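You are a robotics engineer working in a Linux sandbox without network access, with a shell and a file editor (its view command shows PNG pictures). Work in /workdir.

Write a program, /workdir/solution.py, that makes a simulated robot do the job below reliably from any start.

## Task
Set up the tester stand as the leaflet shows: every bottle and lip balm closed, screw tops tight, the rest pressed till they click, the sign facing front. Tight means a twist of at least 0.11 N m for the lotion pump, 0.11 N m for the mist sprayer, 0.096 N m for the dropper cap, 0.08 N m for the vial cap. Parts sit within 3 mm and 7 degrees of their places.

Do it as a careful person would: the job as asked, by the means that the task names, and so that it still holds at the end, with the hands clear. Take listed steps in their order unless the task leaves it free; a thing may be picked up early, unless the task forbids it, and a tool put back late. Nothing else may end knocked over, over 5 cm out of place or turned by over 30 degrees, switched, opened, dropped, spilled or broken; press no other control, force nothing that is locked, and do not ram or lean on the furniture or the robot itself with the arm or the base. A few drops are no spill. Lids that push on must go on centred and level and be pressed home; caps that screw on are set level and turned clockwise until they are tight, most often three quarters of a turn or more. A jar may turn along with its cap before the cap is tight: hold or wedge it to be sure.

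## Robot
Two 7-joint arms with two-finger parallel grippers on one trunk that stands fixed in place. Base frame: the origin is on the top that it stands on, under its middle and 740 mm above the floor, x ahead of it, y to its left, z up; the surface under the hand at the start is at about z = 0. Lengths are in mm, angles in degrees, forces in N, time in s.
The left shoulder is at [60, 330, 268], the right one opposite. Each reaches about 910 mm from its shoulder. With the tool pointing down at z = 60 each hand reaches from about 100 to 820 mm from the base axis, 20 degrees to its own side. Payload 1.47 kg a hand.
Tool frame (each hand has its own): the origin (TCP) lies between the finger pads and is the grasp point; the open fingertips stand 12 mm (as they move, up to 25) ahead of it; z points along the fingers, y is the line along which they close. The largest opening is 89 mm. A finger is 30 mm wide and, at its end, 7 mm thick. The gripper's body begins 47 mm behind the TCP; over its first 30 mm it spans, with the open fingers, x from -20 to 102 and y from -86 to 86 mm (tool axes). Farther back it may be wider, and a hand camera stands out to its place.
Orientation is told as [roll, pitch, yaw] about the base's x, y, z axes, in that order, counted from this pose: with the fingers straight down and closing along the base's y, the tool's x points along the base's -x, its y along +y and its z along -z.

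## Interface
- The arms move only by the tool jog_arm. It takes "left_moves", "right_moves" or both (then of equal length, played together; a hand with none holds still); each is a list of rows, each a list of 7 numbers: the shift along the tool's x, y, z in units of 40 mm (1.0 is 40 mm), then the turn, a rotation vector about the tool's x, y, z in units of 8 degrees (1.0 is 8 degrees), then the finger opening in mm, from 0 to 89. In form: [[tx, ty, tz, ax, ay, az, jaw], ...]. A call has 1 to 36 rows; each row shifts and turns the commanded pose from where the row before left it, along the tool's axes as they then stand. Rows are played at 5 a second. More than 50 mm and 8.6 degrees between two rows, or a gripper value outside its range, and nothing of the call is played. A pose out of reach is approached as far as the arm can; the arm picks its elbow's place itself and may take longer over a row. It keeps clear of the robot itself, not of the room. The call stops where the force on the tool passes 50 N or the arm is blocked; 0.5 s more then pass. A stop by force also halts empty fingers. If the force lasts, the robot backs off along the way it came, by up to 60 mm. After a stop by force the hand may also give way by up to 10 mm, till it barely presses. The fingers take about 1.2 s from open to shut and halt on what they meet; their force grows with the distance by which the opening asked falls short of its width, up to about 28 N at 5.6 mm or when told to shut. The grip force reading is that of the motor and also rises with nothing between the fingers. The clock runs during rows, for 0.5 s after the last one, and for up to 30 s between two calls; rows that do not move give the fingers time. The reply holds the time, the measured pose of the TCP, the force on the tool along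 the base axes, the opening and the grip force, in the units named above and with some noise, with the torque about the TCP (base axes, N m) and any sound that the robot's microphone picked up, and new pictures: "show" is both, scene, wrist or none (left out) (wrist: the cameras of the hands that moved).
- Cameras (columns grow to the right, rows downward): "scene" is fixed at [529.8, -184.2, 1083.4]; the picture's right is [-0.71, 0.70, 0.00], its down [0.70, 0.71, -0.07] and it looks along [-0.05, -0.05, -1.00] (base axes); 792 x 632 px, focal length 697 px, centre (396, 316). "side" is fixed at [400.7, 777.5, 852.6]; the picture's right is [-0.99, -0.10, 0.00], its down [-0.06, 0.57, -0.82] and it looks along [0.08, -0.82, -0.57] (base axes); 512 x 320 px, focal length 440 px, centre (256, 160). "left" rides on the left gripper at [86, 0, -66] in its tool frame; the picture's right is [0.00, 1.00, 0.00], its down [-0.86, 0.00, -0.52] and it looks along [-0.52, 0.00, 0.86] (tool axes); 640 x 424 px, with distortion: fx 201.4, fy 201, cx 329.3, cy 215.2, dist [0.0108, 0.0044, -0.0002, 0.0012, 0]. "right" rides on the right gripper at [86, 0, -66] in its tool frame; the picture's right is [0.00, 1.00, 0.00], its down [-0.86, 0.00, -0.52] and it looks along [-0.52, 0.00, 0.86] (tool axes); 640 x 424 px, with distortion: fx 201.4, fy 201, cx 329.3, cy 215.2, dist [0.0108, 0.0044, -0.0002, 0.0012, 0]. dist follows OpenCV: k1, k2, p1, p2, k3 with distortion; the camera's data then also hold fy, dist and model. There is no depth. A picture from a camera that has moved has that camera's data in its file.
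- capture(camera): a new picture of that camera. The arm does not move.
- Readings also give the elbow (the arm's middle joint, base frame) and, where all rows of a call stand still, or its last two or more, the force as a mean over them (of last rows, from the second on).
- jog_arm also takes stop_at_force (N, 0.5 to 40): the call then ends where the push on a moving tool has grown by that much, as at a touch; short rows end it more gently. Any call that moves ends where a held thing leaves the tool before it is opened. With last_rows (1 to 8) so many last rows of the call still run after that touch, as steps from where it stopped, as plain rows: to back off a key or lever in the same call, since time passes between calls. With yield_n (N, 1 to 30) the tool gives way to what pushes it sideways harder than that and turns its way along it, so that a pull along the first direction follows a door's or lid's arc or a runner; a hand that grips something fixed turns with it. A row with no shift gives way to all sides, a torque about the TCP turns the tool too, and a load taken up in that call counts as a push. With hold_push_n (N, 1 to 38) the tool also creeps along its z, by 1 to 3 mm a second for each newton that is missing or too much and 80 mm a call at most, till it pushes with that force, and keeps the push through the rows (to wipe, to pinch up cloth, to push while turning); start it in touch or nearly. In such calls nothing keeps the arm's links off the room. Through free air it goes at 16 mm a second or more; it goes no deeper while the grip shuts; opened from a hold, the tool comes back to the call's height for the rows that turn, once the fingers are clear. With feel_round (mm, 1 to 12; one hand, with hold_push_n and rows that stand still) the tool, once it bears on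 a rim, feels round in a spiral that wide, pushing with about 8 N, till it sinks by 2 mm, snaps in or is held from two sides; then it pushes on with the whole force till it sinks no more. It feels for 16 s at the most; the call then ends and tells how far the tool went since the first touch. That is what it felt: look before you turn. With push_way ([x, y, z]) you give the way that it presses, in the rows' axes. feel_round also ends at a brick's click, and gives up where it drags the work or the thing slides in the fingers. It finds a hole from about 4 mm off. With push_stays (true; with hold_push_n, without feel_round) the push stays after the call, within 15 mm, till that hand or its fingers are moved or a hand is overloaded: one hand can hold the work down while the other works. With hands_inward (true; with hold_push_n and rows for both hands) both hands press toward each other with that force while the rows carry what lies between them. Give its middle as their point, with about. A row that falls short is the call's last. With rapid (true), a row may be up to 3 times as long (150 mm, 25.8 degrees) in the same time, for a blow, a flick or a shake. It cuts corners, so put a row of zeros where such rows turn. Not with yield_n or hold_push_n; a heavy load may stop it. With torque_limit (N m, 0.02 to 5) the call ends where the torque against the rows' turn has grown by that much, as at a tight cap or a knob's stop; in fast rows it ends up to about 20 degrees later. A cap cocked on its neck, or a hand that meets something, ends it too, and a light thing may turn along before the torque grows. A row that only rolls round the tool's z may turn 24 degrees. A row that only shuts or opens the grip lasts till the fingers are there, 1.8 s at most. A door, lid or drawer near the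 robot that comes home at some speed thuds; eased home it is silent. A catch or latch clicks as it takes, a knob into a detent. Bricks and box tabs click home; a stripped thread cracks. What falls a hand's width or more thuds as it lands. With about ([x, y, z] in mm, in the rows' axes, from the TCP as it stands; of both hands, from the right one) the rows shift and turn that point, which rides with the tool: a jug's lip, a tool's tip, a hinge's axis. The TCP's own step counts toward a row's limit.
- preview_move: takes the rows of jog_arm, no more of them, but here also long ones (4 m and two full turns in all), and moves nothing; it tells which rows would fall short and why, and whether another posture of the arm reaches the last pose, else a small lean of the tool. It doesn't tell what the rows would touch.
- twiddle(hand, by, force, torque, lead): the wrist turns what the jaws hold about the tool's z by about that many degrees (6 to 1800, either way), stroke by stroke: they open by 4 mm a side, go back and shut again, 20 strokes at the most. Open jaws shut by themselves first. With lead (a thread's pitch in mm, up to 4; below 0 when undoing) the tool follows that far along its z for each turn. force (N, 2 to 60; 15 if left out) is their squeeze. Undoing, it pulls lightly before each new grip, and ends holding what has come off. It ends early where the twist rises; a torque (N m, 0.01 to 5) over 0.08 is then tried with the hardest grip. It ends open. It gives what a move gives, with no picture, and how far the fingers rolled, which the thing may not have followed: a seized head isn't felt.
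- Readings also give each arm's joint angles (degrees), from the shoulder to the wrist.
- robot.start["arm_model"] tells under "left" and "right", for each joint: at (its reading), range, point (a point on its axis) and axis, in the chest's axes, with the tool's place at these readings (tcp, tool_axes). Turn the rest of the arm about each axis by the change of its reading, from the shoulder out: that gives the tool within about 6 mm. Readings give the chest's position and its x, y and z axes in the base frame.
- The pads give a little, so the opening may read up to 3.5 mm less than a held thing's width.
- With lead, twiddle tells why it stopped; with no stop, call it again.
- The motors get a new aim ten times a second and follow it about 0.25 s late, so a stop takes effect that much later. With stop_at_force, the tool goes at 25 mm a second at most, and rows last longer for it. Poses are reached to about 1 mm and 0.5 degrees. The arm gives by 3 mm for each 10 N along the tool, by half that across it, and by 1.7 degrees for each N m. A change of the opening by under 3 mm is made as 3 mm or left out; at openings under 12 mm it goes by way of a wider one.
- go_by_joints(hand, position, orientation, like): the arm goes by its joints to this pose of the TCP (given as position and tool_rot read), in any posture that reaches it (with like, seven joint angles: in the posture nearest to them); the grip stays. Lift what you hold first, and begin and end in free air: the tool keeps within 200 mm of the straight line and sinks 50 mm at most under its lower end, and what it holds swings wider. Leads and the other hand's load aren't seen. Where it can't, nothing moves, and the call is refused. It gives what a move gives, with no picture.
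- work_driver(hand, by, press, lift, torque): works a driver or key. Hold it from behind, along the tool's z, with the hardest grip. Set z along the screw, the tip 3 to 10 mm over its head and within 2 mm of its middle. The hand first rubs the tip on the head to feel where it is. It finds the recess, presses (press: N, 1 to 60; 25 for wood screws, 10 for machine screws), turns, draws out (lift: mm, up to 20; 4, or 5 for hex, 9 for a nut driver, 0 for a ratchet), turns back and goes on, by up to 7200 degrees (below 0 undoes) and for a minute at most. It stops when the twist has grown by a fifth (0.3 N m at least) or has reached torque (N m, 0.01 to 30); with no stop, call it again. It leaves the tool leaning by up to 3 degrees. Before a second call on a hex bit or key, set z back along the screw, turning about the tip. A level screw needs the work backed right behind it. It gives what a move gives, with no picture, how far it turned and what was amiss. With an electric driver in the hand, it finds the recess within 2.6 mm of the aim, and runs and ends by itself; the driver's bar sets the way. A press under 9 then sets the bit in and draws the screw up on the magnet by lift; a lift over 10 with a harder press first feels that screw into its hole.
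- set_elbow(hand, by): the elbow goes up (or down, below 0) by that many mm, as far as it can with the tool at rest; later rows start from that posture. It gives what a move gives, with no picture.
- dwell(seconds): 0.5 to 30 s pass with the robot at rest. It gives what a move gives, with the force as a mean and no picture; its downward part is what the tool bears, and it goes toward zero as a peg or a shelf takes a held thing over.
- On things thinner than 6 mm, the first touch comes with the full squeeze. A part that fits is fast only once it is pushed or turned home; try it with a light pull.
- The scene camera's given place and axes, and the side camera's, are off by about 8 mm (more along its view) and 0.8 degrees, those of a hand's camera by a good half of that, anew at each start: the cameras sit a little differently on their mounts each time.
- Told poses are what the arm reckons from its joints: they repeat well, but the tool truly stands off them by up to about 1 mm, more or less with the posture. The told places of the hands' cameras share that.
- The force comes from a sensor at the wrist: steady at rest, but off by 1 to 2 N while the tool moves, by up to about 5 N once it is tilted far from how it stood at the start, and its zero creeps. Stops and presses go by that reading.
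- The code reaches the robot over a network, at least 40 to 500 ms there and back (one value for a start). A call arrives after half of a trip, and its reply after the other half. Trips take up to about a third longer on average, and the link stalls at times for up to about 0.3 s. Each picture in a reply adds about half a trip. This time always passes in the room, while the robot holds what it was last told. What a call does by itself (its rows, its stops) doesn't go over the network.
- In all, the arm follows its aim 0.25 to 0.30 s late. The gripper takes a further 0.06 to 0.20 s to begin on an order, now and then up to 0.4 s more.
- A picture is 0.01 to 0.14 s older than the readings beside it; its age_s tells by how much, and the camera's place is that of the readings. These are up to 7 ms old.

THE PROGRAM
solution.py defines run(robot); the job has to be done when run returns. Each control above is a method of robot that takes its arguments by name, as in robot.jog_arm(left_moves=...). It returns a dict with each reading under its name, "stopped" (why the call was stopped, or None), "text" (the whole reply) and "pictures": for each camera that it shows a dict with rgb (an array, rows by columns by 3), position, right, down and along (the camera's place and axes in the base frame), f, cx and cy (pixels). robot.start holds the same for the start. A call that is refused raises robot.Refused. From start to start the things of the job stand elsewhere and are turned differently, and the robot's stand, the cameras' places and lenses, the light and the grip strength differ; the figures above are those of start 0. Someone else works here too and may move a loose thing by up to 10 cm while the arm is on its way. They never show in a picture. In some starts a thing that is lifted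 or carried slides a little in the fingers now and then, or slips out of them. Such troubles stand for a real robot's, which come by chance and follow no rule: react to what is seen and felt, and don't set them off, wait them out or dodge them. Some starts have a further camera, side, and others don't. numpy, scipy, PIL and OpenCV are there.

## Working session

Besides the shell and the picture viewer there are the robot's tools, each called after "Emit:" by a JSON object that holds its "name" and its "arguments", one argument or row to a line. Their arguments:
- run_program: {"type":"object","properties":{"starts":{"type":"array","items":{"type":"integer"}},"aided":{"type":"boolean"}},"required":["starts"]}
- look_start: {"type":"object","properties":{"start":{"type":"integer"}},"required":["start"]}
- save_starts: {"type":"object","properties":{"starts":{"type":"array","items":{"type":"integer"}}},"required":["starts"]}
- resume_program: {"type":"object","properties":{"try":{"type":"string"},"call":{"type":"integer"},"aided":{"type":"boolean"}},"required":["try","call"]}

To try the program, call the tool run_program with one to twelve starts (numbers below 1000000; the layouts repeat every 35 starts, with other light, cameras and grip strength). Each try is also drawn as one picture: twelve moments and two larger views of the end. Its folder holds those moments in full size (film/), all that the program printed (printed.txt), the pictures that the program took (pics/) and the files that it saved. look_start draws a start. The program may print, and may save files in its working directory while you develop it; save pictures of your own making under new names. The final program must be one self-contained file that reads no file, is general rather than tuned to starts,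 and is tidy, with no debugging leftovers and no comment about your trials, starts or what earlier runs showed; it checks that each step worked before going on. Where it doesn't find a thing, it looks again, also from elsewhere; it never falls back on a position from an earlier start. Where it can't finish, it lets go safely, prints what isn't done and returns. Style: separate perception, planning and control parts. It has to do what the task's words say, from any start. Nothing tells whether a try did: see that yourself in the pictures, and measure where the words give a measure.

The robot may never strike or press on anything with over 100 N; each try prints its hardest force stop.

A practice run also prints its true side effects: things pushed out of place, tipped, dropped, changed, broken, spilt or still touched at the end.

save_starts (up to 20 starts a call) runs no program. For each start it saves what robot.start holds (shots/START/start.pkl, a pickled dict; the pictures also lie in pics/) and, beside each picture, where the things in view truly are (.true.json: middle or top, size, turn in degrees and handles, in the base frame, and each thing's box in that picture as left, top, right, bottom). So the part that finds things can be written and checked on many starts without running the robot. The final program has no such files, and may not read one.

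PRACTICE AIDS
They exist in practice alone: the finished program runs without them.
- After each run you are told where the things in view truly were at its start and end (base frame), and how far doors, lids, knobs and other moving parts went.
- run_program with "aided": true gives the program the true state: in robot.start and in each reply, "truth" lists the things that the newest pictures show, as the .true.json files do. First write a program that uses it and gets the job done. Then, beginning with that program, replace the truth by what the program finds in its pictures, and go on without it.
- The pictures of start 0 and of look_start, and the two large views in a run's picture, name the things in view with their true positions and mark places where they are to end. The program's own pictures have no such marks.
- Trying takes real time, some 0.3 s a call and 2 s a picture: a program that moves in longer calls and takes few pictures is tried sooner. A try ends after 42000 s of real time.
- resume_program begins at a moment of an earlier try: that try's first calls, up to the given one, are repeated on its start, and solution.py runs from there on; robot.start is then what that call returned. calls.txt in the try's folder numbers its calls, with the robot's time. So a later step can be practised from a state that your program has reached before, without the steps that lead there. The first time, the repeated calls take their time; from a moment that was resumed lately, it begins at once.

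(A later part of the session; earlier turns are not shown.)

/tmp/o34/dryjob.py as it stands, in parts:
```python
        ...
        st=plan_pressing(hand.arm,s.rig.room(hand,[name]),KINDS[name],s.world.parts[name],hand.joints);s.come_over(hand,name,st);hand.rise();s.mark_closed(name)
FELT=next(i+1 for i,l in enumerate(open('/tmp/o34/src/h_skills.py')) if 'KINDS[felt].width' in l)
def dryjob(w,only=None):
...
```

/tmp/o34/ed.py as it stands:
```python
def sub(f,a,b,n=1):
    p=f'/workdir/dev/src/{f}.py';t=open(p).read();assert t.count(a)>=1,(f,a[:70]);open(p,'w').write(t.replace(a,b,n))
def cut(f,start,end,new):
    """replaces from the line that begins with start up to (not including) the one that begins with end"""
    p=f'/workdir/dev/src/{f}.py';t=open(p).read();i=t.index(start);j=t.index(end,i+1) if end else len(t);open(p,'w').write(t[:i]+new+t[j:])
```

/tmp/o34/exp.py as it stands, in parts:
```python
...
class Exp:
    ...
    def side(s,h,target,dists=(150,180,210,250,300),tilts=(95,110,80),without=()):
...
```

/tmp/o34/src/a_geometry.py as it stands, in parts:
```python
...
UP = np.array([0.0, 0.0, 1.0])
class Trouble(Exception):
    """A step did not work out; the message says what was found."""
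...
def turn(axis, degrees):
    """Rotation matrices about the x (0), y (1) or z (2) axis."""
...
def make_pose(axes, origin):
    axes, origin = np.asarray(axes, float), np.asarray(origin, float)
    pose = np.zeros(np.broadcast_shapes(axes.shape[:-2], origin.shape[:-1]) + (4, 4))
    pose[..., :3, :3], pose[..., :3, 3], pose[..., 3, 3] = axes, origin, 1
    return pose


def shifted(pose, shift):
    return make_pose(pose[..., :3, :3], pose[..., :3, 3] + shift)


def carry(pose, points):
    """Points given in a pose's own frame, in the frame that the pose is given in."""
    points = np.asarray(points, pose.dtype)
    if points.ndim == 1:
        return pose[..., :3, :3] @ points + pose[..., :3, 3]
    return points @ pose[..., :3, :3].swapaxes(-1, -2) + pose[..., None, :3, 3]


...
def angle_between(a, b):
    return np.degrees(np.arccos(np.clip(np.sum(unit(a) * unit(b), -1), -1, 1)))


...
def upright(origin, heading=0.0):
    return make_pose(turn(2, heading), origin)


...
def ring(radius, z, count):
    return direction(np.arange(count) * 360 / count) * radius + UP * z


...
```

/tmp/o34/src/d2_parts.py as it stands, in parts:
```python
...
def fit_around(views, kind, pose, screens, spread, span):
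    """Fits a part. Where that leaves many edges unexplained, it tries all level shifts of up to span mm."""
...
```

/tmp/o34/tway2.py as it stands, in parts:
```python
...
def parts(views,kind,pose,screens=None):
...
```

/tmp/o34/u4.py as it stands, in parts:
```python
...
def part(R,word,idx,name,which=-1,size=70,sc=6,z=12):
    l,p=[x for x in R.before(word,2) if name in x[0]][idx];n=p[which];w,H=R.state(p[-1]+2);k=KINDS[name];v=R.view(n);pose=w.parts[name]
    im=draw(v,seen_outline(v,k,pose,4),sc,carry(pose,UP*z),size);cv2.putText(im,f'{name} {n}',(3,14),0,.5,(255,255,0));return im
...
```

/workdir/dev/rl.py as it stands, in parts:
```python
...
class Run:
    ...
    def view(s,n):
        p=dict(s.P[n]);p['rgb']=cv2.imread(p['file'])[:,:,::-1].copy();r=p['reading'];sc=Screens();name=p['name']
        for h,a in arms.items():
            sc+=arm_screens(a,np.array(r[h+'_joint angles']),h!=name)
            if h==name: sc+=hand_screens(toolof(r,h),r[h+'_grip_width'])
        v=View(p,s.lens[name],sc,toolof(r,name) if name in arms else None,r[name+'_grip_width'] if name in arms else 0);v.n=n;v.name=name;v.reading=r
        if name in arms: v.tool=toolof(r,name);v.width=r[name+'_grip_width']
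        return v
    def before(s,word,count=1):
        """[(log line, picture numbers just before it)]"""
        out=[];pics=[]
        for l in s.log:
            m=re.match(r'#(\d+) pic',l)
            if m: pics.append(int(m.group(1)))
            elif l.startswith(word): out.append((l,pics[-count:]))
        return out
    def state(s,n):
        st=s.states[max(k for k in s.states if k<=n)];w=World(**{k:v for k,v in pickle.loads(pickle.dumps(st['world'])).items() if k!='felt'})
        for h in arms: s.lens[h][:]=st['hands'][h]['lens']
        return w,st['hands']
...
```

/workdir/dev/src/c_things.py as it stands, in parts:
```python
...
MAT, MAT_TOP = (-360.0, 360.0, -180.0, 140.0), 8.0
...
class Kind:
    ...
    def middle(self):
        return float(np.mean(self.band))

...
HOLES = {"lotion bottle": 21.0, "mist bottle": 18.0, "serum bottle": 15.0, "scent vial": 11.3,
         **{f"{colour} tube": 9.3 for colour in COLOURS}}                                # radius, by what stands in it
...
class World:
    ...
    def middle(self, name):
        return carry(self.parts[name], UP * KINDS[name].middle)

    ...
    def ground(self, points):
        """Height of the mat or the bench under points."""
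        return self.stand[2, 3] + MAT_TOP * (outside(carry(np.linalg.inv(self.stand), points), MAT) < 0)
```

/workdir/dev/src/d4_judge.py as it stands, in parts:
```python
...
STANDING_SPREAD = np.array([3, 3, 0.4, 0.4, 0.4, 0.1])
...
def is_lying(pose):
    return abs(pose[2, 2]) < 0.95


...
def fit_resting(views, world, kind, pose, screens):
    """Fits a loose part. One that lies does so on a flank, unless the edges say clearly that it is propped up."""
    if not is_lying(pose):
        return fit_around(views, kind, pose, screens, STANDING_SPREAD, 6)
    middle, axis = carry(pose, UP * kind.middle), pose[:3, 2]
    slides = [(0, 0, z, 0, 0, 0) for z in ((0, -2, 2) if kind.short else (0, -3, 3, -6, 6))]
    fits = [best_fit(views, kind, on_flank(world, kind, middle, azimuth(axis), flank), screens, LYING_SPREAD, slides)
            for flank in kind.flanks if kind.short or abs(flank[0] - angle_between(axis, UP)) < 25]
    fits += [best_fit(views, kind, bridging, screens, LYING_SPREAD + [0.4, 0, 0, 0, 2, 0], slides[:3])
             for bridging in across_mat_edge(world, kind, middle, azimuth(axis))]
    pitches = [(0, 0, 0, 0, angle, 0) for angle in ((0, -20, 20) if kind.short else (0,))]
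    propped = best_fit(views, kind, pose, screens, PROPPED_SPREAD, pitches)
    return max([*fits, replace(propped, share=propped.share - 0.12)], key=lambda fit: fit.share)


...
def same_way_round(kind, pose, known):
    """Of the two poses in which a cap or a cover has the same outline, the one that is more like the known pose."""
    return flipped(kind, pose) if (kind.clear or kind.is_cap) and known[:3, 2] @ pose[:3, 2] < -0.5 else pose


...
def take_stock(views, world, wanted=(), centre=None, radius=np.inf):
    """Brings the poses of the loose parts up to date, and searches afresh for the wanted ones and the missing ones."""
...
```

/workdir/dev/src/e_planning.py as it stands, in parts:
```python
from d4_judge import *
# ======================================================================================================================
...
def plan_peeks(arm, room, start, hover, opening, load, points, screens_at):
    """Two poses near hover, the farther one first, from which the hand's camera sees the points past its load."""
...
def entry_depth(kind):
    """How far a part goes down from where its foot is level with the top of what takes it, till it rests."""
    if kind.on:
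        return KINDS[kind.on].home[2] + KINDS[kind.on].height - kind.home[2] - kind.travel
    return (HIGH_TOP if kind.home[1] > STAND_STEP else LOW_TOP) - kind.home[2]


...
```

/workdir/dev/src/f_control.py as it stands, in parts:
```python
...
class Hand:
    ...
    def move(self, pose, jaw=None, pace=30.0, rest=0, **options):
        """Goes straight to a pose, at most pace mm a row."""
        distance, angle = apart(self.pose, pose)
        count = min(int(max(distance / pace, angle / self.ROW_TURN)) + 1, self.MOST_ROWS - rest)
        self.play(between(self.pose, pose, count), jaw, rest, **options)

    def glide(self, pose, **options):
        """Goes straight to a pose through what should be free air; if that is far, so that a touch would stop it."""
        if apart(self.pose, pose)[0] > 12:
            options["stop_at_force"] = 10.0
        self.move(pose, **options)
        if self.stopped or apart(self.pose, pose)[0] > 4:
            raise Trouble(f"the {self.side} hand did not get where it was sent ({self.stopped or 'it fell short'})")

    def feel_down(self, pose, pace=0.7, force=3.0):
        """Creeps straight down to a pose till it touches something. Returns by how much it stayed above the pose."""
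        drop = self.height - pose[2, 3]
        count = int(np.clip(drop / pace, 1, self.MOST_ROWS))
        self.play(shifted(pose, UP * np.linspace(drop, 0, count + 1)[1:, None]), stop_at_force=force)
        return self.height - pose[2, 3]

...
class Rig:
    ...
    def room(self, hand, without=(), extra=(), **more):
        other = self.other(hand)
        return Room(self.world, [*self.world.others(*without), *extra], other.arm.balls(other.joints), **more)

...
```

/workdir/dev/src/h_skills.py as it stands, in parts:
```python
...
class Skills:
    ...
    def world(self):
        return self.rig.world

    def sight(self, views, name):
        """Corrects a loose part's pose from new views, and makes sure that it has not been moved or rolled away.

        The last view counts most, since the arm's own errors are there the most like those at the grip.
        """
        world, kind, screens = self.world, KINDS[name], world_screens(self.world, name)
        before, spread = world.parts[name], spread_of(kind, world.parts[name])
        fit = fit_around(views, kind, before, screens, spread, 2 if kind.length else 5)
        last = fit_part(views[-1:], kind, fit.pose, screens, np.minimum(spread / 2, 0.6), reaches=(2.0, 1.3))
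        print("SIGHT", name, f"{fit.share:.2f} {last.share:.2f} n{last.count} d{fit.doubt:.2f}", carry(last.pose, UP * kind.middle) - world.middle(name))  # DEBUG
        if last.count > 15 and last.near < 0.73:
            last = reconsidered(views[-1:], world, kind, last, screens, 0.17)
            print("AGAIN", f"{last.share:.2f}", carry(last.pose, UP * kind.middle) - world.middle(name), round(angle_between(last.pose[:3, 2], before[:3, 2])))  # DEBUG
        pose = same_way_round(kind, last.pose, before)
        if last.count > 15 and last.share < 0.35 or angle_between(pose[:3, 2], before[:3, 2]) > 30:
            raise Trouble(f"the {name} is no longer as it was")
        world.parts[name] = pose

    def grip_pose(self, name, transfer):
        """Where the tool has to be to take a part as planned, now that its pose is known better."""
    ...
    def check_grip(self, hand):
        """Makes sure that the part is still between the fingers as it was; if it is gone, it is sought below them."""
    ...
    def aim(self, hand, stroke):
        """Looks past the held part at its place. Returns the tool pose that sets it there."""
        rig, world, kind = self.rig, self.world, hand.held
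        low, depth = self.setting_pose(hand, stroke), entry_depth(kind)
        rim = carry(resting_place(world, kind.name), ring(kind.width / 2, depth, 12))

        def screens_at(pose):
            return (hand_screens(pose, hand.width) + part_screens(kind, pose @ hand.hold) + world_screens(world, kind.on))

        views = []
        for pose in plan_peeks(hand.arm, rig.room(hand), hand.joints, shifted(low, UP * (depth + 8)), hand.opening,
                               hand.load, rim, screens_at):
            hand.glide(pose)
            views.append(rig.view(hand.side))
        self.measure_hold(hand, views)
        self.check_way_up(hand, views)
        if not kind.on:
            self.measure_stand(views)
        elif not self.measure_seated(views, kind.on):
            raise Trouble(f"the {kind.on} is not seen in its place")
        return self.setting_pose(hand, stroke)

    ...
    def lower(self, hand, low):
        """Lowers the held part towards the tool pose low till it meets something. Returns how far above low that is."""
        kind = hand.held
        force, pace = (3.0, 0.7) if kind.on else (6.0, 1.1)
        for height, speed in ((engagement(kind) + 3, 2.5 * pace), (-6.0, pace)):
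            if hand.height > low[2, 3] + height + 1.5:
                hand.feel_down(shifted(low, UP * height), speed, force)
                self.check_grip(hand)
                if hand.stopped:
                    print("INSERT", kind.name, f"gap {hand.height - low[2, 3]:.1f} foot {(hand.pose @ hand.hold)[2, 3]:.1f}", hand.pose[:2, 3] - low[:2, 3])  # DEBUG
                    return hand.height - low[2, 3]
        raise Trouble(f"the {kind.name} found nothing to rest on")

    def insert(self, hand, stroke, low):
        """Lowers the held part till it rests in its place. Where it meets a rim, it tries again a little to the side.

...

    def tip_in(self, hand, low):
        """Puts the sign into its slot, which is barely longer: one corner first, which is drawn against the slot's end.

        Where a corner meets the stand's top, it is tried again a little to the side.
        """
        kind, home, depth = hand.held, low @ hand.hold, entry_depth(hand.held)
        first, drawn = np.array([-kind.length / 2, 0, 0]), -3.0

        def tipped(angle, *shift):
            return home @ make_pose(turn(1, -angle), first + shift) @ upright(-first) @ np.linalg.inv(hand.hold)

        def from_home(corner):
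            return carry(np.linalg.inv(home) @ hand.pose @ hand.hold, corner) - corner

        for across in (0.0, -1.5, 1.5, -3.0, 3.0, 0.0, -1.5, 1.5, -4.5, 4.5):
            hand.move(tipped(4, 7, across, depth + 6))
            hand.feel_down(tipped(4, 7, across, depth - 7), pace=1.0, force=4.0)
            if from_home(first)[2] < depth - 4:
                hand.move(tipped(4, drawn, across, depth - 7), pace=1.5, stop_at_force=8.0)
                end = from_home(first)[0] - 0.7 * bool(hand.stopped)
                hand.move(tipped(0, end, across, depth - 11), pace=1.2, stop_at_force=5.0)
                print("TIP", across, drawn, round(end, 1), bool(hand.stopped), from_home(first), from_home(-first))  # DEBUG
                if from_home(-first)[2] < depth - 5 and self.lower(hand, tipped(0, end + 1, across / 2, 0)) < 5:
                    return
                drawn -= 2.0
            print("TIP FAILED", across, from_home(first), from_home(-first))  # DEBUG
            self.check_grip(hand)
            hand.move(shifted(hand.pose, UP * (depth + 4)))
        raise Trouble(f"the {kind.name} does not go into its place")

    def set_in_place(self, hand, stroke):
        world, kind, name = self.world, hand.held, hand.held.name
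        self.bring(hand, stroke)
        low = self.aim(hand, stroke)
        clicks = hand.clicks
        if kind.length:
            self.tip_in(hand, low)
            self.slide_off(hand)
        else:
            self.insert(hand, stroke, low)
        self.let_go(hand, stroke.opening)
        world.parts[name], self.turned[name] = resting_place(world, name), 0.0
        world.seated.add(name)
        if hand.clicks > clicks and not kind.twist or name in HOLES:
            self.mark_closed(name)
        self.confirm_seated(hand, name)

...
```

```bash
cd /workdir/dev; cat ed.py; cat > /tmp/e1.py <<'EOF'
import sys; sys.path.insert(0,'/workdir/dev')
from ed import *
sub('d4_judge','''    """Fits a loose part. One that lies does so on a flank, unless the edges say clearly that it is propped up."""
    if not is_lying(pose):
        return fit_around(views, kind, pose, screens, STANDING_SPREAD, 6)
''','''    """Fits a loose part. One that lies does so on a flank, unless the edges say clearly that it is propped up.

    One that stands at the mat's edge may do so on either level.
    """
    if not is_lying(pose):
        rises = np.maximum(world.ground(carry(pose, ring(kind.width / 2, 0, 8))) - pose[2, 3], 0)
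        return max((fit_around(views, kind, shifted(pose, UP * rise), screens, STANDING_SPREAD, 6)
                    for rise in {0.0, *rises[rises > MAT_TOP / 2]}), key=lambda fit: fit.share)
''')
sub('h_skills','''        pose = same_way_round(kind, last.pose, before)
        if last.count > 15 and last.share < 0.35 or angle_between(pose[:3, 2], before[:3, 2]) > 30:
            raise Trouble(f"the {name} is no longer as it was")
        world.parts[name] = pose
''','''        pose = same_way_round(kind, last.pose, before)
        if last.count > 15 and last.share < 0.35 or angle_between(pose[:3, 2], before[:3, 2]) > 30:
            raise Trouble(f"the {name} is no longer as it was")
        if last.count > 15 or fit.count > 15 and fit.share > 0.45:
            world.parts[name] = pose
''')
sub('h_skills','''                    return hand.height - low[2, 3]
        raise Trouble(f"the {kind.name} found nothing to rest on")
''','''                    return hand.height - low[2, 3]
        if kind.name not in HOLES:
            raise Trouble(f"the {kind.name} found nothing to rest on")
        return hand.height - low[2, 3]
''')
cut('h_skills','    def tip_in(self, hand, low):','    def set_in_place(','''    def square_up(self, hand, home):
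        """Rests the sign's lower edge on the stand's top behind the slot: that levels it and tells how low it hangs."""
        on_top = home @ upright([0, 9, entry_depth(hand.held)])
        hand.glide(shifted(on_top @ np.linalg.inv(hand.hold), UP * 14))
        hand.feel_down(shifted(on_top @ np.linalg.inv(hand.hold), -UP * 8), pace=1.0, force=7.0)
        self.check_grip(hand)
        if hand.stopped:
            thought = hand.pose @ hand.hold
            print("SQUARE", f"{thought[2, 3] - on_top[2, 3]:.1f}", carry(np.linalg.inv(on_top), thought[:3, 3]))  # DEBUG
            hand.hold = np.linalg.inv(hand.pose) @ shifted(thought, UP * (on_top[2, 3] - thought[2, 3]))
        hand.move(shifted(hand.pose, UP * 12))

    def tip_in(self, hand, low):
        """Puts the sign into its slot, which is barely longer: one corner first, which is drawn against the slot's end.

        Where a corner meets the stand's top, it is tried again a little to the side.
        """
        kind, home, depth = hand.held, low @ hand.hold, entry_depth(hand.held)
        first, drawn = np.array([-kind.length / 2, 0, 0]), -3.0

        def tipped(angle, *shift):
            return home @ make_pose(turn(1, -angle), first + shift) @ upright(-first) @ np.linalg.inv(hand.hold)

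        def from_home(corner):
            return carry(np.linalg.inv(home) @ hand.pose @ hand.hold, corner) - corner

        for across in (0.0, -1.5, 1.5, -3.0, 3.0, 0.0, -4.5, 4.5):
            self.square_up(hand, home)
            hand.move(tipped(4, 7, across, depth + 6))
            hand.feel_down(tipped(4, 7, across, depth - 7), pace=1.0, force=4.0)
            if from_home(first)[2] < depth - 4:
                hand.move(tipped(4, drawn, across, depth - 7), pace=1.5, stop_at_force=6.0)
                end = from_home(first)[0] - 0.7 * bool(hand.stopped)
                hand.move(tipped(0, end, across, depth - 11), pace=1.2, stop_at_force=5.0)
                print("TIP", across, drawn, round(end, 1), bool(hand.stopped), from_home(first), from_home(-first))  # DEBUG
                if from_home(-first)[2] < depth - 5 and self.lower(hand, tipped(0, end + 1, across / 2, 0)) < 5:
                    return
                drawn = max(drawn - 2.0, -9.0)
            print("TIP FAILED", across, from_home(first), from_home(-first))  # DEBUG
            self.check_grip(hand)
            hand.move(shifted(hand.pose, UP * (depth + 10)))
        raise Trouble(f"the {kind.name} does not go into its place")

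''')
sub('h_skills','''        views = []
        for pose in plan_peeks(hand.arm, rig.room(hand), hand.joints, shifted(low, UP * (depth + 8)), hand.opening,
                               hand.load, rim, screens_at):
''','''        views, above = [], shifted(low, UP * (depth + (18 if kind.length else 8)))
        for pose in plan_peeks(hand.arm, rig.room(hand), hand.joints, above, hand.opening, hand.load, rim, screens_at):
''')
EOF
python /tmp/e1.py; grep -n "def plan_peeks" -A36 src/e_planning.py; grep -n "square_up\|def tip_in" src/h_skills.py dryjob.py
```

```text
def sub(f,a,b,n=1):
    p=f'/workdir/dev/src/{f}.py';t=open(p).read();assert t.count(a)>=1,(f,a[:70]);open(p,'w').write(t.replace(a,b,n))
def cut(f,start,end,new):
    """replaces from the line that begins with start up to (not including) the one that begins with end"""
    p=f'/workdir/dev/src/{f}.py';t=open(p).read();i=t.index(start);j=t.index(end,i+1) if end else len(t);open(p,'w').write(t[:i]+new+t[j:])
319:def plan_peeks(arm, room, start, hover, opening, load, points, screens_at):
320-    """Two poses near hover, the farther one first, from which the hand's camera sees the points past its load."""
321-    forward, options = unit(hover[:3, 0] * [1, 1, 0]), []
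322-    for height, ahead in ((h, a) for h in (3, 18, 35, 60) for a in (0, -18, 18, -36, 36)):
323-        pose = shifted(hover, UP * height + forward * ahead)
324-        if room.fits(pose, opening) and room.clears(pose[None], load)[0]:
325-            eye = carry(pose, CAMERA_PLACE)
326-            hidden = screens_at(pose).hide(eye, points).mean()
327-            options.append((6 * hidden + 0.015 * np.linalg.norm(eye - points.mean(0)), pose, eye - points.mean(0)))
328-    pairs = [(a[0] + b[0] + 0.2 * max(20 - angle_between(a[2], b[2]), 0), a[1], b[1])
329-             for a in options for b in options if np.linalg.norm(a[2]) >= np.linalg.norm(b[2])]
330-    tightest = np.clip(room.hand_cost(hover[None], opening)[0], 4, 25)
331-    for _, *poses in sorted(pairs, key=lambda pair: pair[0])[:60]:
332-        way = np.vstack([between(a, b, 12) for a, b in zip([arm.tool(start), *poses], [*poses, hover])])
333-        if room.hand_cost(way, opening).max() <= tightest and room.clears(way[:-2], load).all():
334-            track, kept = arm.follow(start[None], way[3::4])
335-            if kept[0] and np.isfinite(room.arm_cost(arm, track[0])).all():
336-                return poses
337-    return [hover]
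338-
339-
340-# ======================================================================================================================
341-# PLANNING: grips
342-# ======================================================================================================================
343-
344-TILT_RANGE = (-60.0, 100.0)
345-GAPS = ((9.0, 0.0), (6.0, 0.5), (4.0, 2.0))      # room between each open finger and the part, and its cost
346-CANTS = (0.0, 12.0, -12.0, 24.0, -24.0)          # by how much the jaws may be out of level, about a lying part's axis
347-
348-
349-@dataclass
350-class Transfer:
351-    """How one hand takes a part and sets it down."""
352-
353-    hold: np.ndarray                             # the part's pose in the tool frame
354-    span: float                                  # its width between the fingers
355-    pick: Stroke
src/h_skills.py:250:    def square_up(self, hand, home):
src/h_skills.py:262:    def tip_in(self, hand, low):
src/h_skills.py:277:            self.square_up(hand, home)
dryjob.py:38:    def tip_in(s,hand,low): hand.glide(low)
```

```bash
cd /workdir/dev; cat > /tmp/t42.py <<'EOF'
import sys; sys.path.insert(0,'/workdir/dev')
from rl import *
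R=Run('036_start42')
l=[x for x in R.before('LOCATE serum bottle',2)][0]; print(l)
ns=l[1]; w,h=R.state(ns[-1]); vs=[R.view(n) for n in ns]
print('before',carry(np.linalg.inv(w.stand),w.parts['serum bottle'][:3,3]))
take_stock(vs,w,['serum bottle'],w.middle('serum bottle'),60)
print('after',carry(np.linalg.inv(w.stand),w.parts['serum bottle'][:3,3]),w.parts['serum bottle'][:3,3])
EOF
python /tmp/t42.py; ls ../runs/036_start42; grep -i "serum" ../runs/036_start42/*.txt | grep -v "^../runs/036_start42/out" | head
```

```text
('LOCATE serum bottle set() [-357.1   96.4   35.7] [ 1.2  5.3 -0. ] h-91 t0', [88, 90])
before [-360.   101.     0.7]
after [-357.9   95.3    8.1] [ 701.7 -653.8    7.4]
calls.txt
film
film.png
out.txt
pics
pics.pkl
printed.txt
solution.py
../runs/036_start42/printed.txt:Trouble: the serum bottle does not go into its place.
```

```bash
cd /workdir/dev; cat build.py; python build.py final; wc ../solution.py; awk 'length>120{print FILENAME": "FNR": "length}' ../solution.py; for f in src/*.py; do awk -v f=$f 'length>120 && !/# DEBUG/{print f": "FNR": "length": "$0}' $f; done; python -m pyflakes ../solution.py 2>&1 | head; head -40 ../solution.py
```

```text
"""python build.py [final]: concatenates src into /workdir/solution.py (with logging and DEBUG lines unless final)."""
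import sys,re
order='a_geometry b_robot c_things d_vision d2_parts d3_search d4_judge e_planning f_control g_scout h_skills i_job'.split()
final='final' in sys.argv;out=[]
for n in order:
    t=open(f'/workdir/dev/src/{n}.py').read()
    t=re.sub(r'^from \w+ import \*\n','',t,flags=re.M)
    if final: t=''.join(l for l in t.splitlines(True) if not l.rstrip().endswith('# DEBUG'))
    out.append(t.rstrip('\n'))
s='\n\n\n'.join(out)+'\n'
if not final:
    s+='''

_run = run
def run(robot):
    import sys, traceback, time
    sys.path.insert(0, "/workdir/dev")
    import harness
    r = harness.Logged(robot)
    init = Job.__init__
    def hooked(self, robot):
        init(self, robot); r.job = self
        harness.restore(self, globals())
    Job.__init__ = hooked
    try:
        _run(r)
    except Exception:
        traceback.print_exc(file=r.out)
    print("CPU", round(time.process_time()), "WALL", round(time.time() - r.t0), "calls", r.n)
    sys.stdout = r.real
    print("".join(l for l in open("out.txt") if l.startswith(("Trouble", "Not done", "The stand", "Giving", "CPU", "Traceback", "Putting", "A view")))[-700:])
'''
open('/workdir/solution.py','w').write(s);print(len(s.splitlines()),'lines')
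x=[a for a in sys.argv[1:] if a.endswith('.py')]
if x: open('/workdir/solution.py','a').write('\n'+open(x[0]).read()+'\nJob.carry_out=experiment\n')
3274 lines
  3274  20749 171637 ../solution.py
../solution.py: 447: 123
../solution.py: 469: 121
../solution.py: 854: 122
../solution.py: 855: 121
../solution.py: 914: 122
../solution.py: 1037: 122
../solution.py: 1115: 121
../solution.py: 1237: 124
../solution.py: 1318: 121
../solution.py: 1784: 123
../solution.py: 2164: 126
../solution.py: 2177: 126
../solution.py: 2281: 121
../solution.py: 2653: 124
../solution.py: 2887: 122
src/c_things.py: 150: 123:     """A part in its place, or raised above it, as one body with all that it sits on. The part's own foot is its origin."""
src/c_things.py: 172: 121:     sure: dict = field(default_factory=dict)     # what has told, in the hand, which end of a cap is open: sight or touch
src/d3_search.py: 18: 122: SEE_THROUGH = {"clear": 0.12, "silver": 0.1, "amber": 0.6}           # the share of the ground's hue that a paint takes on
src/d3_search.py: 96: 121:     are INSIDE ones on its face, then AROUND ones on its outline and as many just beyond it. Of a clear cover that stands
src/d3_search.py: 218: 124:         cores = [carry(s.pose, [UP * z for z in steps(min(6, s.kind.middle), s.kind.height - 6, 4)]) for s in (self, other)]
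src/d3_search.py: 299: 121:                 tries += [(spot + UP * radius + slides * headings, headings) for spot in self.blots(paint, radius, size)]
src/d_vision.py: 348: 122:     shifts = np.stack(np.meshgrid(steps(-28, 28, 1.0), steps(-16, 16, 0.5), steps(-16, 16, 0.5), indexing="ij")[::-1], -1)
src/d_vision.py: 349: 121:     scores = [edge_support(view, points - (layer.reshape(-1, 1, 3) @ view.told[:3, :3].T), tangents) for layer in shifts]
src/d_vision.py: 408: 122:     not_pink = [np.clip((0.03 - cv2.blur(view.tones(), (3, 3)) @ np.float32([1, -2, 1])) / 0.05, -1, 1) for view in views]
src/e_planning.py: 129: 123:         cost += 10 * beyond(np.hypot(sine[:, [1, 5]], cosine[:, [2, 4]]), 0.5, np.inf).sum(1)     # near a singular posture
src/e_planning.py: 509: 126:         return upright(carry(pose, UP * self.kind.height / 2) - UP * self.shape.height / 2, azimuth(pose[:3, 2]) + self.askew)
src/e_planning.py: 522: 126:         transfer = plan_transfer(arm, room, self.shape, start, *ends, floor_at(room.world, self.shape, ends[1]), self.VARIETY)
src/e_planning.py: 626: 121:     poses = make_pose(tool_axes(heading, 0.0), carry(home, np.c_[across, 0 * across, 0 * across + KINDS["sign"].height]))
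src/g_scout.py: 86: 124:         world.stand, share = fit_stand(views, world.stand, world_screens(world), (3, 3, 0.3, 0.5), (3, 2, 1.5, 1.5), lenses)
src/h_skills.py: 168: 122:             return (hand_screens(pose, hand.width) + part_screens(kind, pose @ hand.hold) + world_screens(world, kind.on))
python3.13: No module named pyflakes
"""Sets up the tester stand with a two-armed robot.

The file has five parts: models (geometry, robot, things), perception, planning, control and the job itself.
Lengths are in mm, angles in degrees, poses are 4 x 4 matrices in the robot's base frame.
"""
from copy import copy
from dataclasses import dataclass, field, replace
from functools import cached_property, lru_cache, partial

import cv2
import numpy as np
from scipy.optimize import linear_sum_assignment
from scipy.spatial.transform import Rotation

# ======================================================================================================================
# MODELS: geometry
# ======================================================================================================================

UP = np.array([0.0, 0.0, 1.0])


class Trouble(Exception):
    """A step did not work out; the message says what was found."""


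def unit(v):
    v = np.asarray(v, float)
    return v / np.maximum(np.linalg.norm(v, axis=-1, keepdims=True), 1e-9)


def turn(axis, degrees):
    """Rotation matrices about the x (0), y (1) or z (2) axis."""
    angle = np.radians(degrees)
    i, j = (axis + 1) % 3, (axis + 2) % 3
    m = np.zeros(np.shape(angle) + (3, 3))
    m[..., axis, axis] = 1
    m[..., i, i] = m[..., j, j] = np.cos(angle)
    m[..., j, i] = np.sin(angle)
    m[..., i, j] = -m[..., j, i]
    return m
```

```bash
cd /workdir/dev; cat src/d_vision.py
```

```text
from c_things import *
# ======================================================================================================================
# PERCEPTION: pictures, what hides what, and edges
# ======================================================================================================================

LENS_SPREAD = np.array([5, 5, 9, 0.7, 0.7, 0.7, 0.7, 2, 2, 0.5])     # shift, turn, focal length %, centre, distortion %
FAINTEST_EDGE = 0.2


@dataclass
class Screens:
    """Things that block the view: boxes as (pose, low corner, high corner) and rods as (end, end, radius)."""

    boxes: list = field(default_factory=list)
    rods: list = field(default_factory=list)

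    def __add__(self, other):
        return Screens(self.boxes + other.boxes, self.rods + other.rods)

    def hide(self, eye, points):
        """Which of the points cannot be seen from the eye."""
        sight = (points - eye).astype(np.float32)
        hidden = np.zeros(len(points), bool)
        for pose, low, high in self.boxes:
            start, pace = (eye - pose[:3, 3]) @ pose[:3, :3], 1 / (pose[:3, :3].T.astype(np.float32) @ sight.T + 1e-9)
            a, b = (np.float32(corner - start)[:, None] * pace for corner in (low, high))
            hidden |= np.maximum(np.minimum(a, b).max(0), 0) < np.minimum(np.maximum(a, b).min(0), 1)
        square = np.sum(sight ** 2, 1)
        for a, b, radius in self.rods:
            axis, length = unit(b - a).astype(np.float32), np.linalg.norm(b - a)
            start = (eye - a).astype(np.float32)
            rise, level = sight @ axis + 1e-9, start @ axis
            across = start - level * axis
            flat = square - rise ** 2 + 1e-6
            closest = -(sight @ across) / flat
            half = np.sqrt(np.maximum(closest ** 2 - (across @ across - radius ** 2) / flat, 0))
            ends = -level / rise, (length - level) / rise
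            hidden |= (np.maximum(np.maximum(closest - half, np.minimum(*ends)), 0)
                       < np.minimum(np.minimum(closest + half, np.maximum(*ends)), 1))
        return hidden


def hand_screens(tool, opening):
    tip, inner = fingertip(opening), opening / 2
    boxes = [(tool, (-26, -56, -140), (26, 56, -43))]
    for side in (tool, tool @ upright(np.zeros(3), 180.0)):
        boxes += [(side, (-17.5, inner - 0.7, tip - 60), (17.5, inner + 8.5, tip + 1.5)),
                  (side, (-10, inner, tip - 45), (10, inner + 15, tip - 6)),
                  (side, (-16, inner, -90), (16, inner + 24, tip - 38)),
                  (side, (-16, inner, -90), (16, 57 + 0.42 * opening, tip - 50))]
    return Screens(boxes)


def arm_screens(arm, joints, with_hand):
    balls = np.vstack([arm.shoulder * [1, 1, 0], arm.balls(joints)[:None if with_hand else arm.WRIST_BALL]])
    return Screens(rods=[(a - 40 * unit(b - a), b + 40 * unit(b - a), 62) for a, b in zip(balls, balls[1:])])


def post_screens(world, margin):
    return Screens(rods=[(*carry(world.stand, [(x, y, 0), (x, y, top + margin)]), radius + margin)
                         for x, y, radius, _, top in POSTS])


def bench_screens(world, margin=-0.5, posts=True):
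    """The stand and what stands fixed around it; by default a little smaller, so that its own edges count as seen."""
    x, y = STAND_HALF_LENGTH + margin, STAND_HALF_DEPTH + margin
    boxes = [(world.stand, (-x, -y, 0), (x, y, LOW_TOP + margin)),
             (world.stand, (-x, STAND_STEP - margin, 0), (x, y, HIGH_TOP + margin))]
    if world.leaflet is not None:
        board = world.leaflet @ make_pose(turn(0, LEAFLET_SLOPE), np.zeros(3))
        boxes.append((board, (-LEAFLET_WIDTH / 2 - 8, -8, -12), (LEAFLET_WIDTH / 2 + 8, LEAFLET_HEIGHT + 8, 10)))
        boxes.append((world.leaflet, (-LEAFLET_WIDTH / 2 - 8, -8, -1), (LEAFLET_WIDTH / 2 + 8, 300, 3)))
    feet = [(foot, foot + UP * 20, 70) for foot in SHOULDER * [(1, 1, 0), (1, -1, 0)]]
    fixed = Screens(boxes, feet + [(np.zeros(3), UP * 800, 75)])
    return fixed + post_screens(world, margin) if posts else fixed


class View:
    """A picture with its camera. The lens holds corrections to the camera's data and is shared by its pictures.

    tool and opening tell how the hand stood, if the camera rides on one.
    """

    def __init__(self, picture, lens, screens, tool=None, opening=0.0):
        self.rgb = np.ascontiguousarray(picture["rgb"], np.uint8)
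        self.lens, self.screens, self.tool, self.opening = lens, screens, tool, opening
        left, _, right = np.linalg.svd(np.transpose([picture["right"], picture["down"], picture["along"]]))
        self.told = make_pose(left @ right, picture["position"])
        self.focal = np.array([picture["f"], picture.get("fy", picture["f"])])
        self.centre = np.array([picture["cx"], picture["cy"]])
        self.distortion = np.array(picture.get("dist", np.zeros(5)), float)

    def in_tool_frame(self):
        """The same picture, with the camera's place given in the frame of the hand that it rides on."""
        view = copy(self)
        view.told, view.screens = np.linalg.inv(self.tool) @ self.told, hand_screens(np.eye(4), self.opening)
        return view

    @property
    def eye(self):
        return carry(self.told, self.lens[:3])

    def project(self, points):
        """Pixel places of points; far outside the picture for what lies behind or beside the camera."""
        axes = self.told[:3, :3] @ cv2.Rodrigues(np.radians(self.lens[3:6]))[0]
        local = (points - self.eye.astype(points.dtype)) @ axes.astype(points.dtype)
        depth = np.maximum(local[..., 2], 1e-3)
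        x, y = (local[..., 0] / depth).clip(-2.5, 2.5), (local[..., 1] / depth).clip(-2.5, 2.5)
        k1, k2, p1, p2, k3 = self.distortion.tolist()
        r = x * x + y * y
        gain = 1 + r * (k1 + float(self.lens[9]) / 100 + r * (k2 + r * k3))
        (fx, fy), (cx, cy) = (self.focal * (1 + self.lens[6] / 100)).tolist(), (self.centre + self.lens[7:9]).tolist()
        return np.stack([(x * gain + 2 * p1 * x * y + p2 * (r + 2 * x * x)) * fx + cx,
                         (y * gain + p1 * (r + 2 * y * y) + 2 * p2 * x * y) * fy + cy], -1)

    def rays(self, pixels):
        """Directions in which the camera sees these pixels."""
        axes = self.told[:3, :3] @ cv2.Rodrigues(np.radians(self.lens[3:6]))[0]
        flat = bent = (pixels - self.centre - self.lens[7:9]) / (self.focal * (1 + self.lens[6] / 100))
        for _ in range(3):
            r = np.sum(flat ** 2, -1, keepdims=True)
            flat = bent / (1 + r * (self.distortion[0] + r * self.distortion[1]))
        return unit(flat @ axes[:, :2].T + axes[:, 2])

    def frames(self, pixels):
        rows, columns = self.rgb.shape[:2]
        return (pixels > 3).all(-1) & (pixels[..., 0] < columns - 4) & (pixels[..., 1] < rows - 4)

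    def sees(self, points, screens=None):
        seen = self.frames(self.project(points))
        seen[seen] = ~(self.screens + (screens or Screens())).hide(self.eye, points[seen])
        return seen

    def distinct(self, points, screens):
        """The numbers of the points that are seen, but of only one where several fall together in the picture."""
        seen = np.flatnonzero(self.sees(points, screens))
        return seen[np.unique(self.project(points[seen]) // 1.5 @ (1, 4096), return_index=True)[1]]

    @cached_property
    def slopes(self):
        """How fast the colours change down the picture, and across it."""
        image = cv2.GaussianBlur(np.sqrt(self.rgb + np.float32(20)), (0, 0), 0.8)
        return [cv2.Sobel(image, cv2.CV_32F, k, 1 - k) / 8 for k in (0, 1)]

    def tones(self):
        """Logarithms of the colours, in which light and shade only add a constant."""
        return np.log(self.rgb.astype(np.float32) + 12)


def sample(image, pixels, smooth=cv2.INTER_LINEAR):
    flat = pixels.reshape(-1, 2).astype(np.float32)
    padded = np.resize(flat, (len(flat) // 1024 + 1, 1024, 2)) if len(flat) else np.zeros((1, 1024, 2), np.float32)
    values = cv2.remap(image, padded, None, smooth, borderMode=cv2.BORDER_REPLICATE)
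    return values.reshape(-1, *image.shape[2:])[:len(flat)].reshape(pixels.shape[:-1] + image.shape[2:])


def warmth(view):
    """How much each pixel looks like bare wood, from -1 (grey or cold) to 1."""
    tones = cv2.blur(view.tones(), (3, 3))
    return np.clip((tones[..., 0] - tones[..., 2] - 0.36) / 0.12, -1, 1)


def find_edges(view, points, tangents, reach):
    """Looks across an outline, up to reach pixels each way, for the picture's edges.

    Returns for each point the pixel found, the normal of the outline there and the strength of the edge.
    """
    pixels = view.project(points)
    normals = unit(view.project(points + 0.2 * tangents) - pixels)[:, ::-1] * [-1, 1]
    offsets = np.arange(-reach - 1.0, reach + 1.01, 0.5)
    lines = pixels[:, None] + normals[:, None] * offsets[:, None]
    sideways = normals[:, None, ::-1] * [-0.8, 0.8]
    image = view.rgb.astype(np.float32)
    colours = sum(sample(image, lines + k * sideways, cv2.INTER_CUBIC) for k in (-2, -1, 0, 1, 2)) / 5
    colours = np.sqrt(np.maximum(colours, 0) + 20)
    slope, offsets = np.linalg.norm(colours[:, 2:] - colours[:, :-2], axis=2), offsets[1:-1]
    peaks = (slope[:, 1:-1] >= slope[:, :-2]) & (slope[:, 1:-1] > slope[:, 2:])
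    score = peaks * np.sqrt(slope[:, 1:-1]) * np.exp(-0.5 * (offsets[1:-1] / reach) ** 2)
    rows, best = np.arange(len(points)), score.argmax(1) + 1
    before, peak, after = (slope[rows, best + k] for k in (-1, 0, 1))
    shift = offsets[best] + 0.25 * (before - after) / np.minimum(before - 2 * peak + after, -1e-6)
    return pixels + normals * shift[:, None], normals, peak * (score.max(1) > 0)


def match_edges(view, pose, points, tangents, reach, faintest):
    """Pairs the points of an outline, given in the frame of a pose, with the edges that the view shows near them."""
    pixels, normals, strength = find_edges(view, carry(pose, points), tangents @ pose[:3, :3].T, reach)
    clear = strength > faintest
    return view, points[clear], pixels[clear], normals[clear]


def edge_support(view, outlines, tangents):
    """For each of several placings of an outline, how well the view shows edges along it: from 0 to 1."""
    pixels = view.project(np.float32(outlines))
    middle = outlines[len(outlines) // 2]
    ways = unit(view.project(middle + 0.2 * tangents) - view.project(middle)).astype(np.float32)
    across = sample(view.slopes[0], pixels) * ways[:, :1] - sample(view.slopes[1], pixels) * ways[:, 1:]
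    return np.tanh(2 * np.linalg.norm(across, axis=-1)).mean(1)


def misfit(matches, pose):
    """By how many pixels the matched outline misses its edges at that pose."""
    return np.concatenate([np.zeros(0)] + [np.sum((view.project(carry(pose, points)) - pixels) * normals, 1)
                                           for view, points, pixels, normals in matches])


def circle_outline(centre, radius, count):
    spokes = ring(1.0, 0.0, count)
    return centre + radius * spokes, np.cross(UP, spokes)


def line_outline(a, b, spacing):
    a, b = np.array(a, float), np.array(b, float)
    count = max(int(np.linalg.norm(b - a) / spacing), 2)
    share = (np.arange(count)[:, None] + 0.7) / (count + 0.4)
    return a + share * (b - a), np.tile(unit(b - a), (count, 1))


def rectangle_outline(x0, x1, y0, y1, z, spacing):
    corners = [(x0, y0, z), (x1, y0, z), (x1, y1, z), (x0, y1, z)]
    return joined([line_outline(corners[i - 1], corners[i], spacing) for i in range(4)])


def joined(outlines):
    return tuple(np.concatenate(part) for part in zip(*outlines))


def settle(residuals, start, scale, priors, rounds=3):
    """Robust least squares by Gauss-Newton steps. Returns the values found and their information matrix.

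    residuals(x) are distances in pixels; those well beyond scale count little. priors(x) are plain residuals.
    """
    x = np.array(start, float)
    for _ in range(rounds):
        errors = residuals(x)
        weights = 1 / (1 + (errors / scale) ** 2) / scale

        def stacked(at):
            return np.r_[residuals(at) * weights, priors(at)]

        here = np.r_[errors * weights, priors(x)]
        jacobian = np.transpose([(stacked(x + step) - here) / 1e-3 for step in np.eye(len(x)) * 1e-3])
        information = jacobian.T @ jacobian
        x -= np.linalg.solve(information + 1e-9 * np.eye(len(x)), jacobian.T @ here)
    return x, information


# ======================================================================================================================
# PERCEPTION: the stand, the cameras' own errors and the leaflet
# ======================================================================================================================


def spot_stand(views):
    """The stand's rough pose, from the pattern of wooden stand, grey mat and wooden bench."""
    cell = 6.0
    ground = sheet(-402, 1302, -1200, 600, MAT_TOP, cell)
    total, count = np.zeros(len(ground), np.float32), np.full(len(ground), 0.3, np.float32)
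    for view in views:
        seen = view.sees(ground) & (np.linalg.norm(ground - view.eye, axis=1) < 3 * view.eye[2])
        total[seen] += sample(warmth(view), view.project(ground[seen]))
        count += seen
    ground = ground.reshape(-1, len(np.unique(ground[:, 0])), 3)
    wood = np.pad((total / count).reshape(ground.shape[:2]), 75)
    grid = sheet(-450, 450, -450, 450, 0, cell).reshape(151, 151, 3)

    def match(heading):
        local = grid @ turn(2, heading)
        beyond_mat = outside(local, MAT)
        on_stand = (np.abs(local[..., :2]) < (STAND_HALF_LENGTH, STAND_HALF_DEPTH)).all(-1)
        pattern = np.select([on_stand, beyond_mat < 0, beyond_mat < 45], [2.0, -1.0, 1.5], 0.0).astype(np.float32)
        _, score, _, (column, row) = cv2.minMaxLoc(cv2.matchTemplate(wood, pattern, cv2.TM_CCORR))
        return score / np.abs(pattern).sum(), heading, ground[row, column] * [1, 1, 0]

    rough = max(map(match, np.arange(0.0, 360, 5)), key=lambda found: found[0])[1]
    score, heading, origin = max(map(match, rough + np.arange(-4, 4.1, 0.5)), key=lambda found: found[0])
    return upright(origin, heading) if score > 0.25 else None


@lru_cache(maxsize=None)
def stand_outline():
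    """Points and tangents on the sharp edges of stand and mat, in the stand's frame."""
    x, y = STAND_HALF_LENGTH, STAND_HALF_DEPTH
    edges = [rectangle_outline(*MAT, MAT_TOP, 14), rectangle_outline(-x, x, STAND_STEP, y, HIGH_TOP, 7),
             rectangle_outline(-x, x, -y, STAND_STEP, LOW_TOP, 7),
             rectangle_outline(-SLOT_HALF_LENGTH, SLOT_HALF_LENGTH, SLOT_ROW - SLOT_HALF_WIDTH,
                               SLOT_ROW + SLOT_HALF_WIDTH, HIGH_TOP, 7)]
    for name, radius in HOLES.items():
        across, row, _ = KINDS[name].home
        edges.append(circle_outline((across, row, HIGH_TOP if row > STAND_STEP else LOW_TOP), radius, 20))
        if row < STAND_STEP:
            edges.append(rectangle_outline(across - 14.1, across + 14.1, -71.6, -61.4, LOW_TOP, 4))
    edges += [circle_outline((across, row, top), bore, 12) for across, row, _, bore, top in POSTS[2:]]
    return joined(edges)


@lru_cache(maxsize=None)
def finger_outline():
    """Points and tangents, in the tool frame, on the outline that the wide open fingers show to the hand's camera."""
    tip = fingertip(WIDEST)
    lines = [((16, 51.3, tip - 17), (16, 51.3, tip - 3)), ((-16, 45.25, tip - 33), (-16, 45.25, tip - 6)),
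             ((-9, 45.05, tip), (10, 45.05, tip)), ((16, 47.5, tip - 1.8), (16, 50.8, tip - 1.8))]
    return joined([line_outline(*np.array(line) * [1, side, 1], np.linalg.norm(np.subtract(*line)) / 6.1)
                   for line in lines for side in (-1, 1)])


def moved(pose, change):
    """A pose after a shift (x, y, z) and a turn about the vertical."""
    return make_pose(turn(2, change[3]) @ pose[:3, :3], pose[:3, 3] + change[:3])


def fit_stand(views, stand, screens, spread=(3, 3, 0.7, 0.5), reaches=(2.5, 1.5), lenses=()):
    """Fits the stand's pose, and the given lenses in place, to the edges in the pictures.

    Where the fingers are wide open, their outline ties the lenses to the hands.
    Returns the pose and the share of the stand's edges in view that lie where it puts them.
    """
    points, tangents = stand_outline()
    spreads = np.concatenate([spread, *[LENS_SPREAD for _ in lenses]])
    x = np.concatenate([np.zeros(4), *lenses])
    finger_views = [view.in_tool_frame() for view in views if lenses and view.opening > WIDEST - 1]

    def adopt(values):
        for i, lens in enumerate(lenses):
            lens[:] = values[4:].reshape(len(lenses), -1)[i]
        return moved(stand, values[:4])

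    def residuals(values):
        pose = adopt(values)
        return np.concatenate([misfit(matches, pose), misfit(fingers, np.eye(4))])

    for reach in reaches:
        pose, matches, looked = adopt(x), [], 0
        placed, hidden = carry(pose, points), screens + bench_screens(World(pose))
        for view in views:
            seen = view.sees(placed, hidden) & (np.linalg.norm(placed - view.eye, axis=1) < 480)
            matches.append(match_edges(view, pose, points[seen], tangents[seen], reach, 0.3))
            looked += seen.sum()
        fingers = [match_edges(view, np.eye(4), *finger_outline(), reach, 1.0) for view in finger_views if reach < 5]
        x, _ = settle(residuals, x, 0.3 * reach, lambda values: 3 * values / spreads)
    return adopt(x), np.sum(np.abs(misfit(matches, adopt(x))) < 0.7) / max(looked, 40)


def lens_from_fingers(views):
    """A rough lens for a hand's camera: the shift on its mount that explains where it sees the wide open fingers."""
    points, tangents = finger_outline()
    view = views[0].in_tool_frame()
    view.rgb, view.lens = np.uint8(np.mean([each.rgb for each in views], 0)), np.zeros(len(LENS_SPREAD))
    shifts = np.stack(np.meshgrid(steps(-28, 28, 1.0), steps(-16, 16, 0.5), steps(-16, 16, 0.5), indexing="ij")[::-1], -1)
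    scores = [edge_support(view, points - (layer.reshape(-1, 1, 3) @ view.told[:3, :3].T), tangents) for layer in shifts]
    return np.r_[shifts.reshape(-1, 3)[np.argmax(scores)], view.lens[3:]]


def fit_stand_afresh(views, stand, screens, lenses):
    """Fits the stand's pose, and the lenses in place, from all around its rough place. Returns the best fit_stand()."""
    for lens in lenses:
        own = [view for view in views if view.lens is lens and view.opening > WIDEST - 1]
        lens[:] = lens_from_fingers(own) if own else lens
    first, rough, fits = np.copy(lenses), spot_stand(views), []
    for centre in [stand] + ([] if rough is None else [rough]):
        for offset in np.vstack([np.zeros(3), ring(10, 0, 5)]):
            for lens, value in zip(lenses, first):
                lens[:] = value
            near, _ = fit_stand(views, shifted(centre, offset), screens, (15, 15, 0.3, 2), (10, 7, 5))
            fits.append((fit_stand(views, near, screens, (15, 15, 0.3, 2), (4, 3, 2, 1.5), lenses), np.copy(lenses)))
    best, values = max(fits, key=lambda entry: entry[0][1])
    for lens, value in zip(lenses, values):
        lens[:] = value
    return best


def find_board(views, maps, stand, width, height, slope, start, searches):
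    """The pose (the middle of its lower edge) of a board that is low in the maps and has high values around it.

    Its lower edge counts if it leans, else its upper edge. searches: (spans, spacings, step across the edge), from
    coarse to fine, for its place along the stand's x and y and its heading.
    """
    half, level, low, high = (width / 2, 0, 0, 150) if slope < 90 else (width / 2, height, 55, height)
    edges = [((-half, level), (half, level), (0, -1 if level else 1)),
             ((-half, low), (-half, high), (1, 0)), ((half, low), (half, high), (-1, 0))]
    rims = [line_outline((*a, 3), (*b, 3), width / 30)[0] for a, b, _ in edges]
    inward = np.vstack([np.tile((*way, 0), (len(rim), 1)) for rim, (_, _, way) in zip(rims, edges)])

    def scores(poses, step):
        total = np.zeros(len(poses))
        for sign in (1, -1):
            points = carry(poses.astype(np.float32), (np.vstack(rims) + sign * step * inward) @ turn(0, slope).T)
            for view, values in zip(views, maps):
                seen = view.sees(points.reshape(-1, 3)).reshape(points.shape[:2])
                total -= sign * (sample(values, view.project(points)) * seen).sum(1)
        return total

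    best, rest = np.array([*start, 0.0]), UP * MAT_TOP * (slope == 90)
    for spans, spacings, step in searches:
        tries = best + np.stack(np.meshgrid(*[steps(-a, a, b) for a, b in zip(spans, spacings)]), -1).reshape(-1, 3)
        score = scores(stand @ upright(tries * [1, 1, 0] + rest, tries[:, 2]), step)
        best = tries[score.argmax()]
    return stand @ upright(best * [1, 1, 0] + rest, best[2]) if score.max() > 25 else None


def find_leaflet(views, stand):
    """The leaflet's pose, from where its pale sheet hides the wooden bench; None if it is not seen."""
    return find_board(views, [warmth(view) for view in views], stand, LEAFLET_WIDTH, LEAFLET_HEIGHT, LEAFLET_SLOPE,
                      (0, 230), [((200, 100, 21), (16, 8, 3), 9), ((16, 8, 3), (2, 2, 0.75), 3)])


def find_sign(views, stand):
    """The pose of the sign where it stands behind the stand, from its pink face; None if it is not seen."""
    not_pink = [np.clip((0.03 - cv2.blur(view.tones(), (3, 3)) @ np.float32([1, -2, 1])) / 0.05, -1, 1) for view in views]
    return find_board(views, not_pink, stand, KINDS["sign"].length, KINDS["sign"].height, 90, (0, 150),
                      [((110, 72, 40), (11, 8, 8), 8), ((11, 8, 8), (2, 2, 1.5), 3)])
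```

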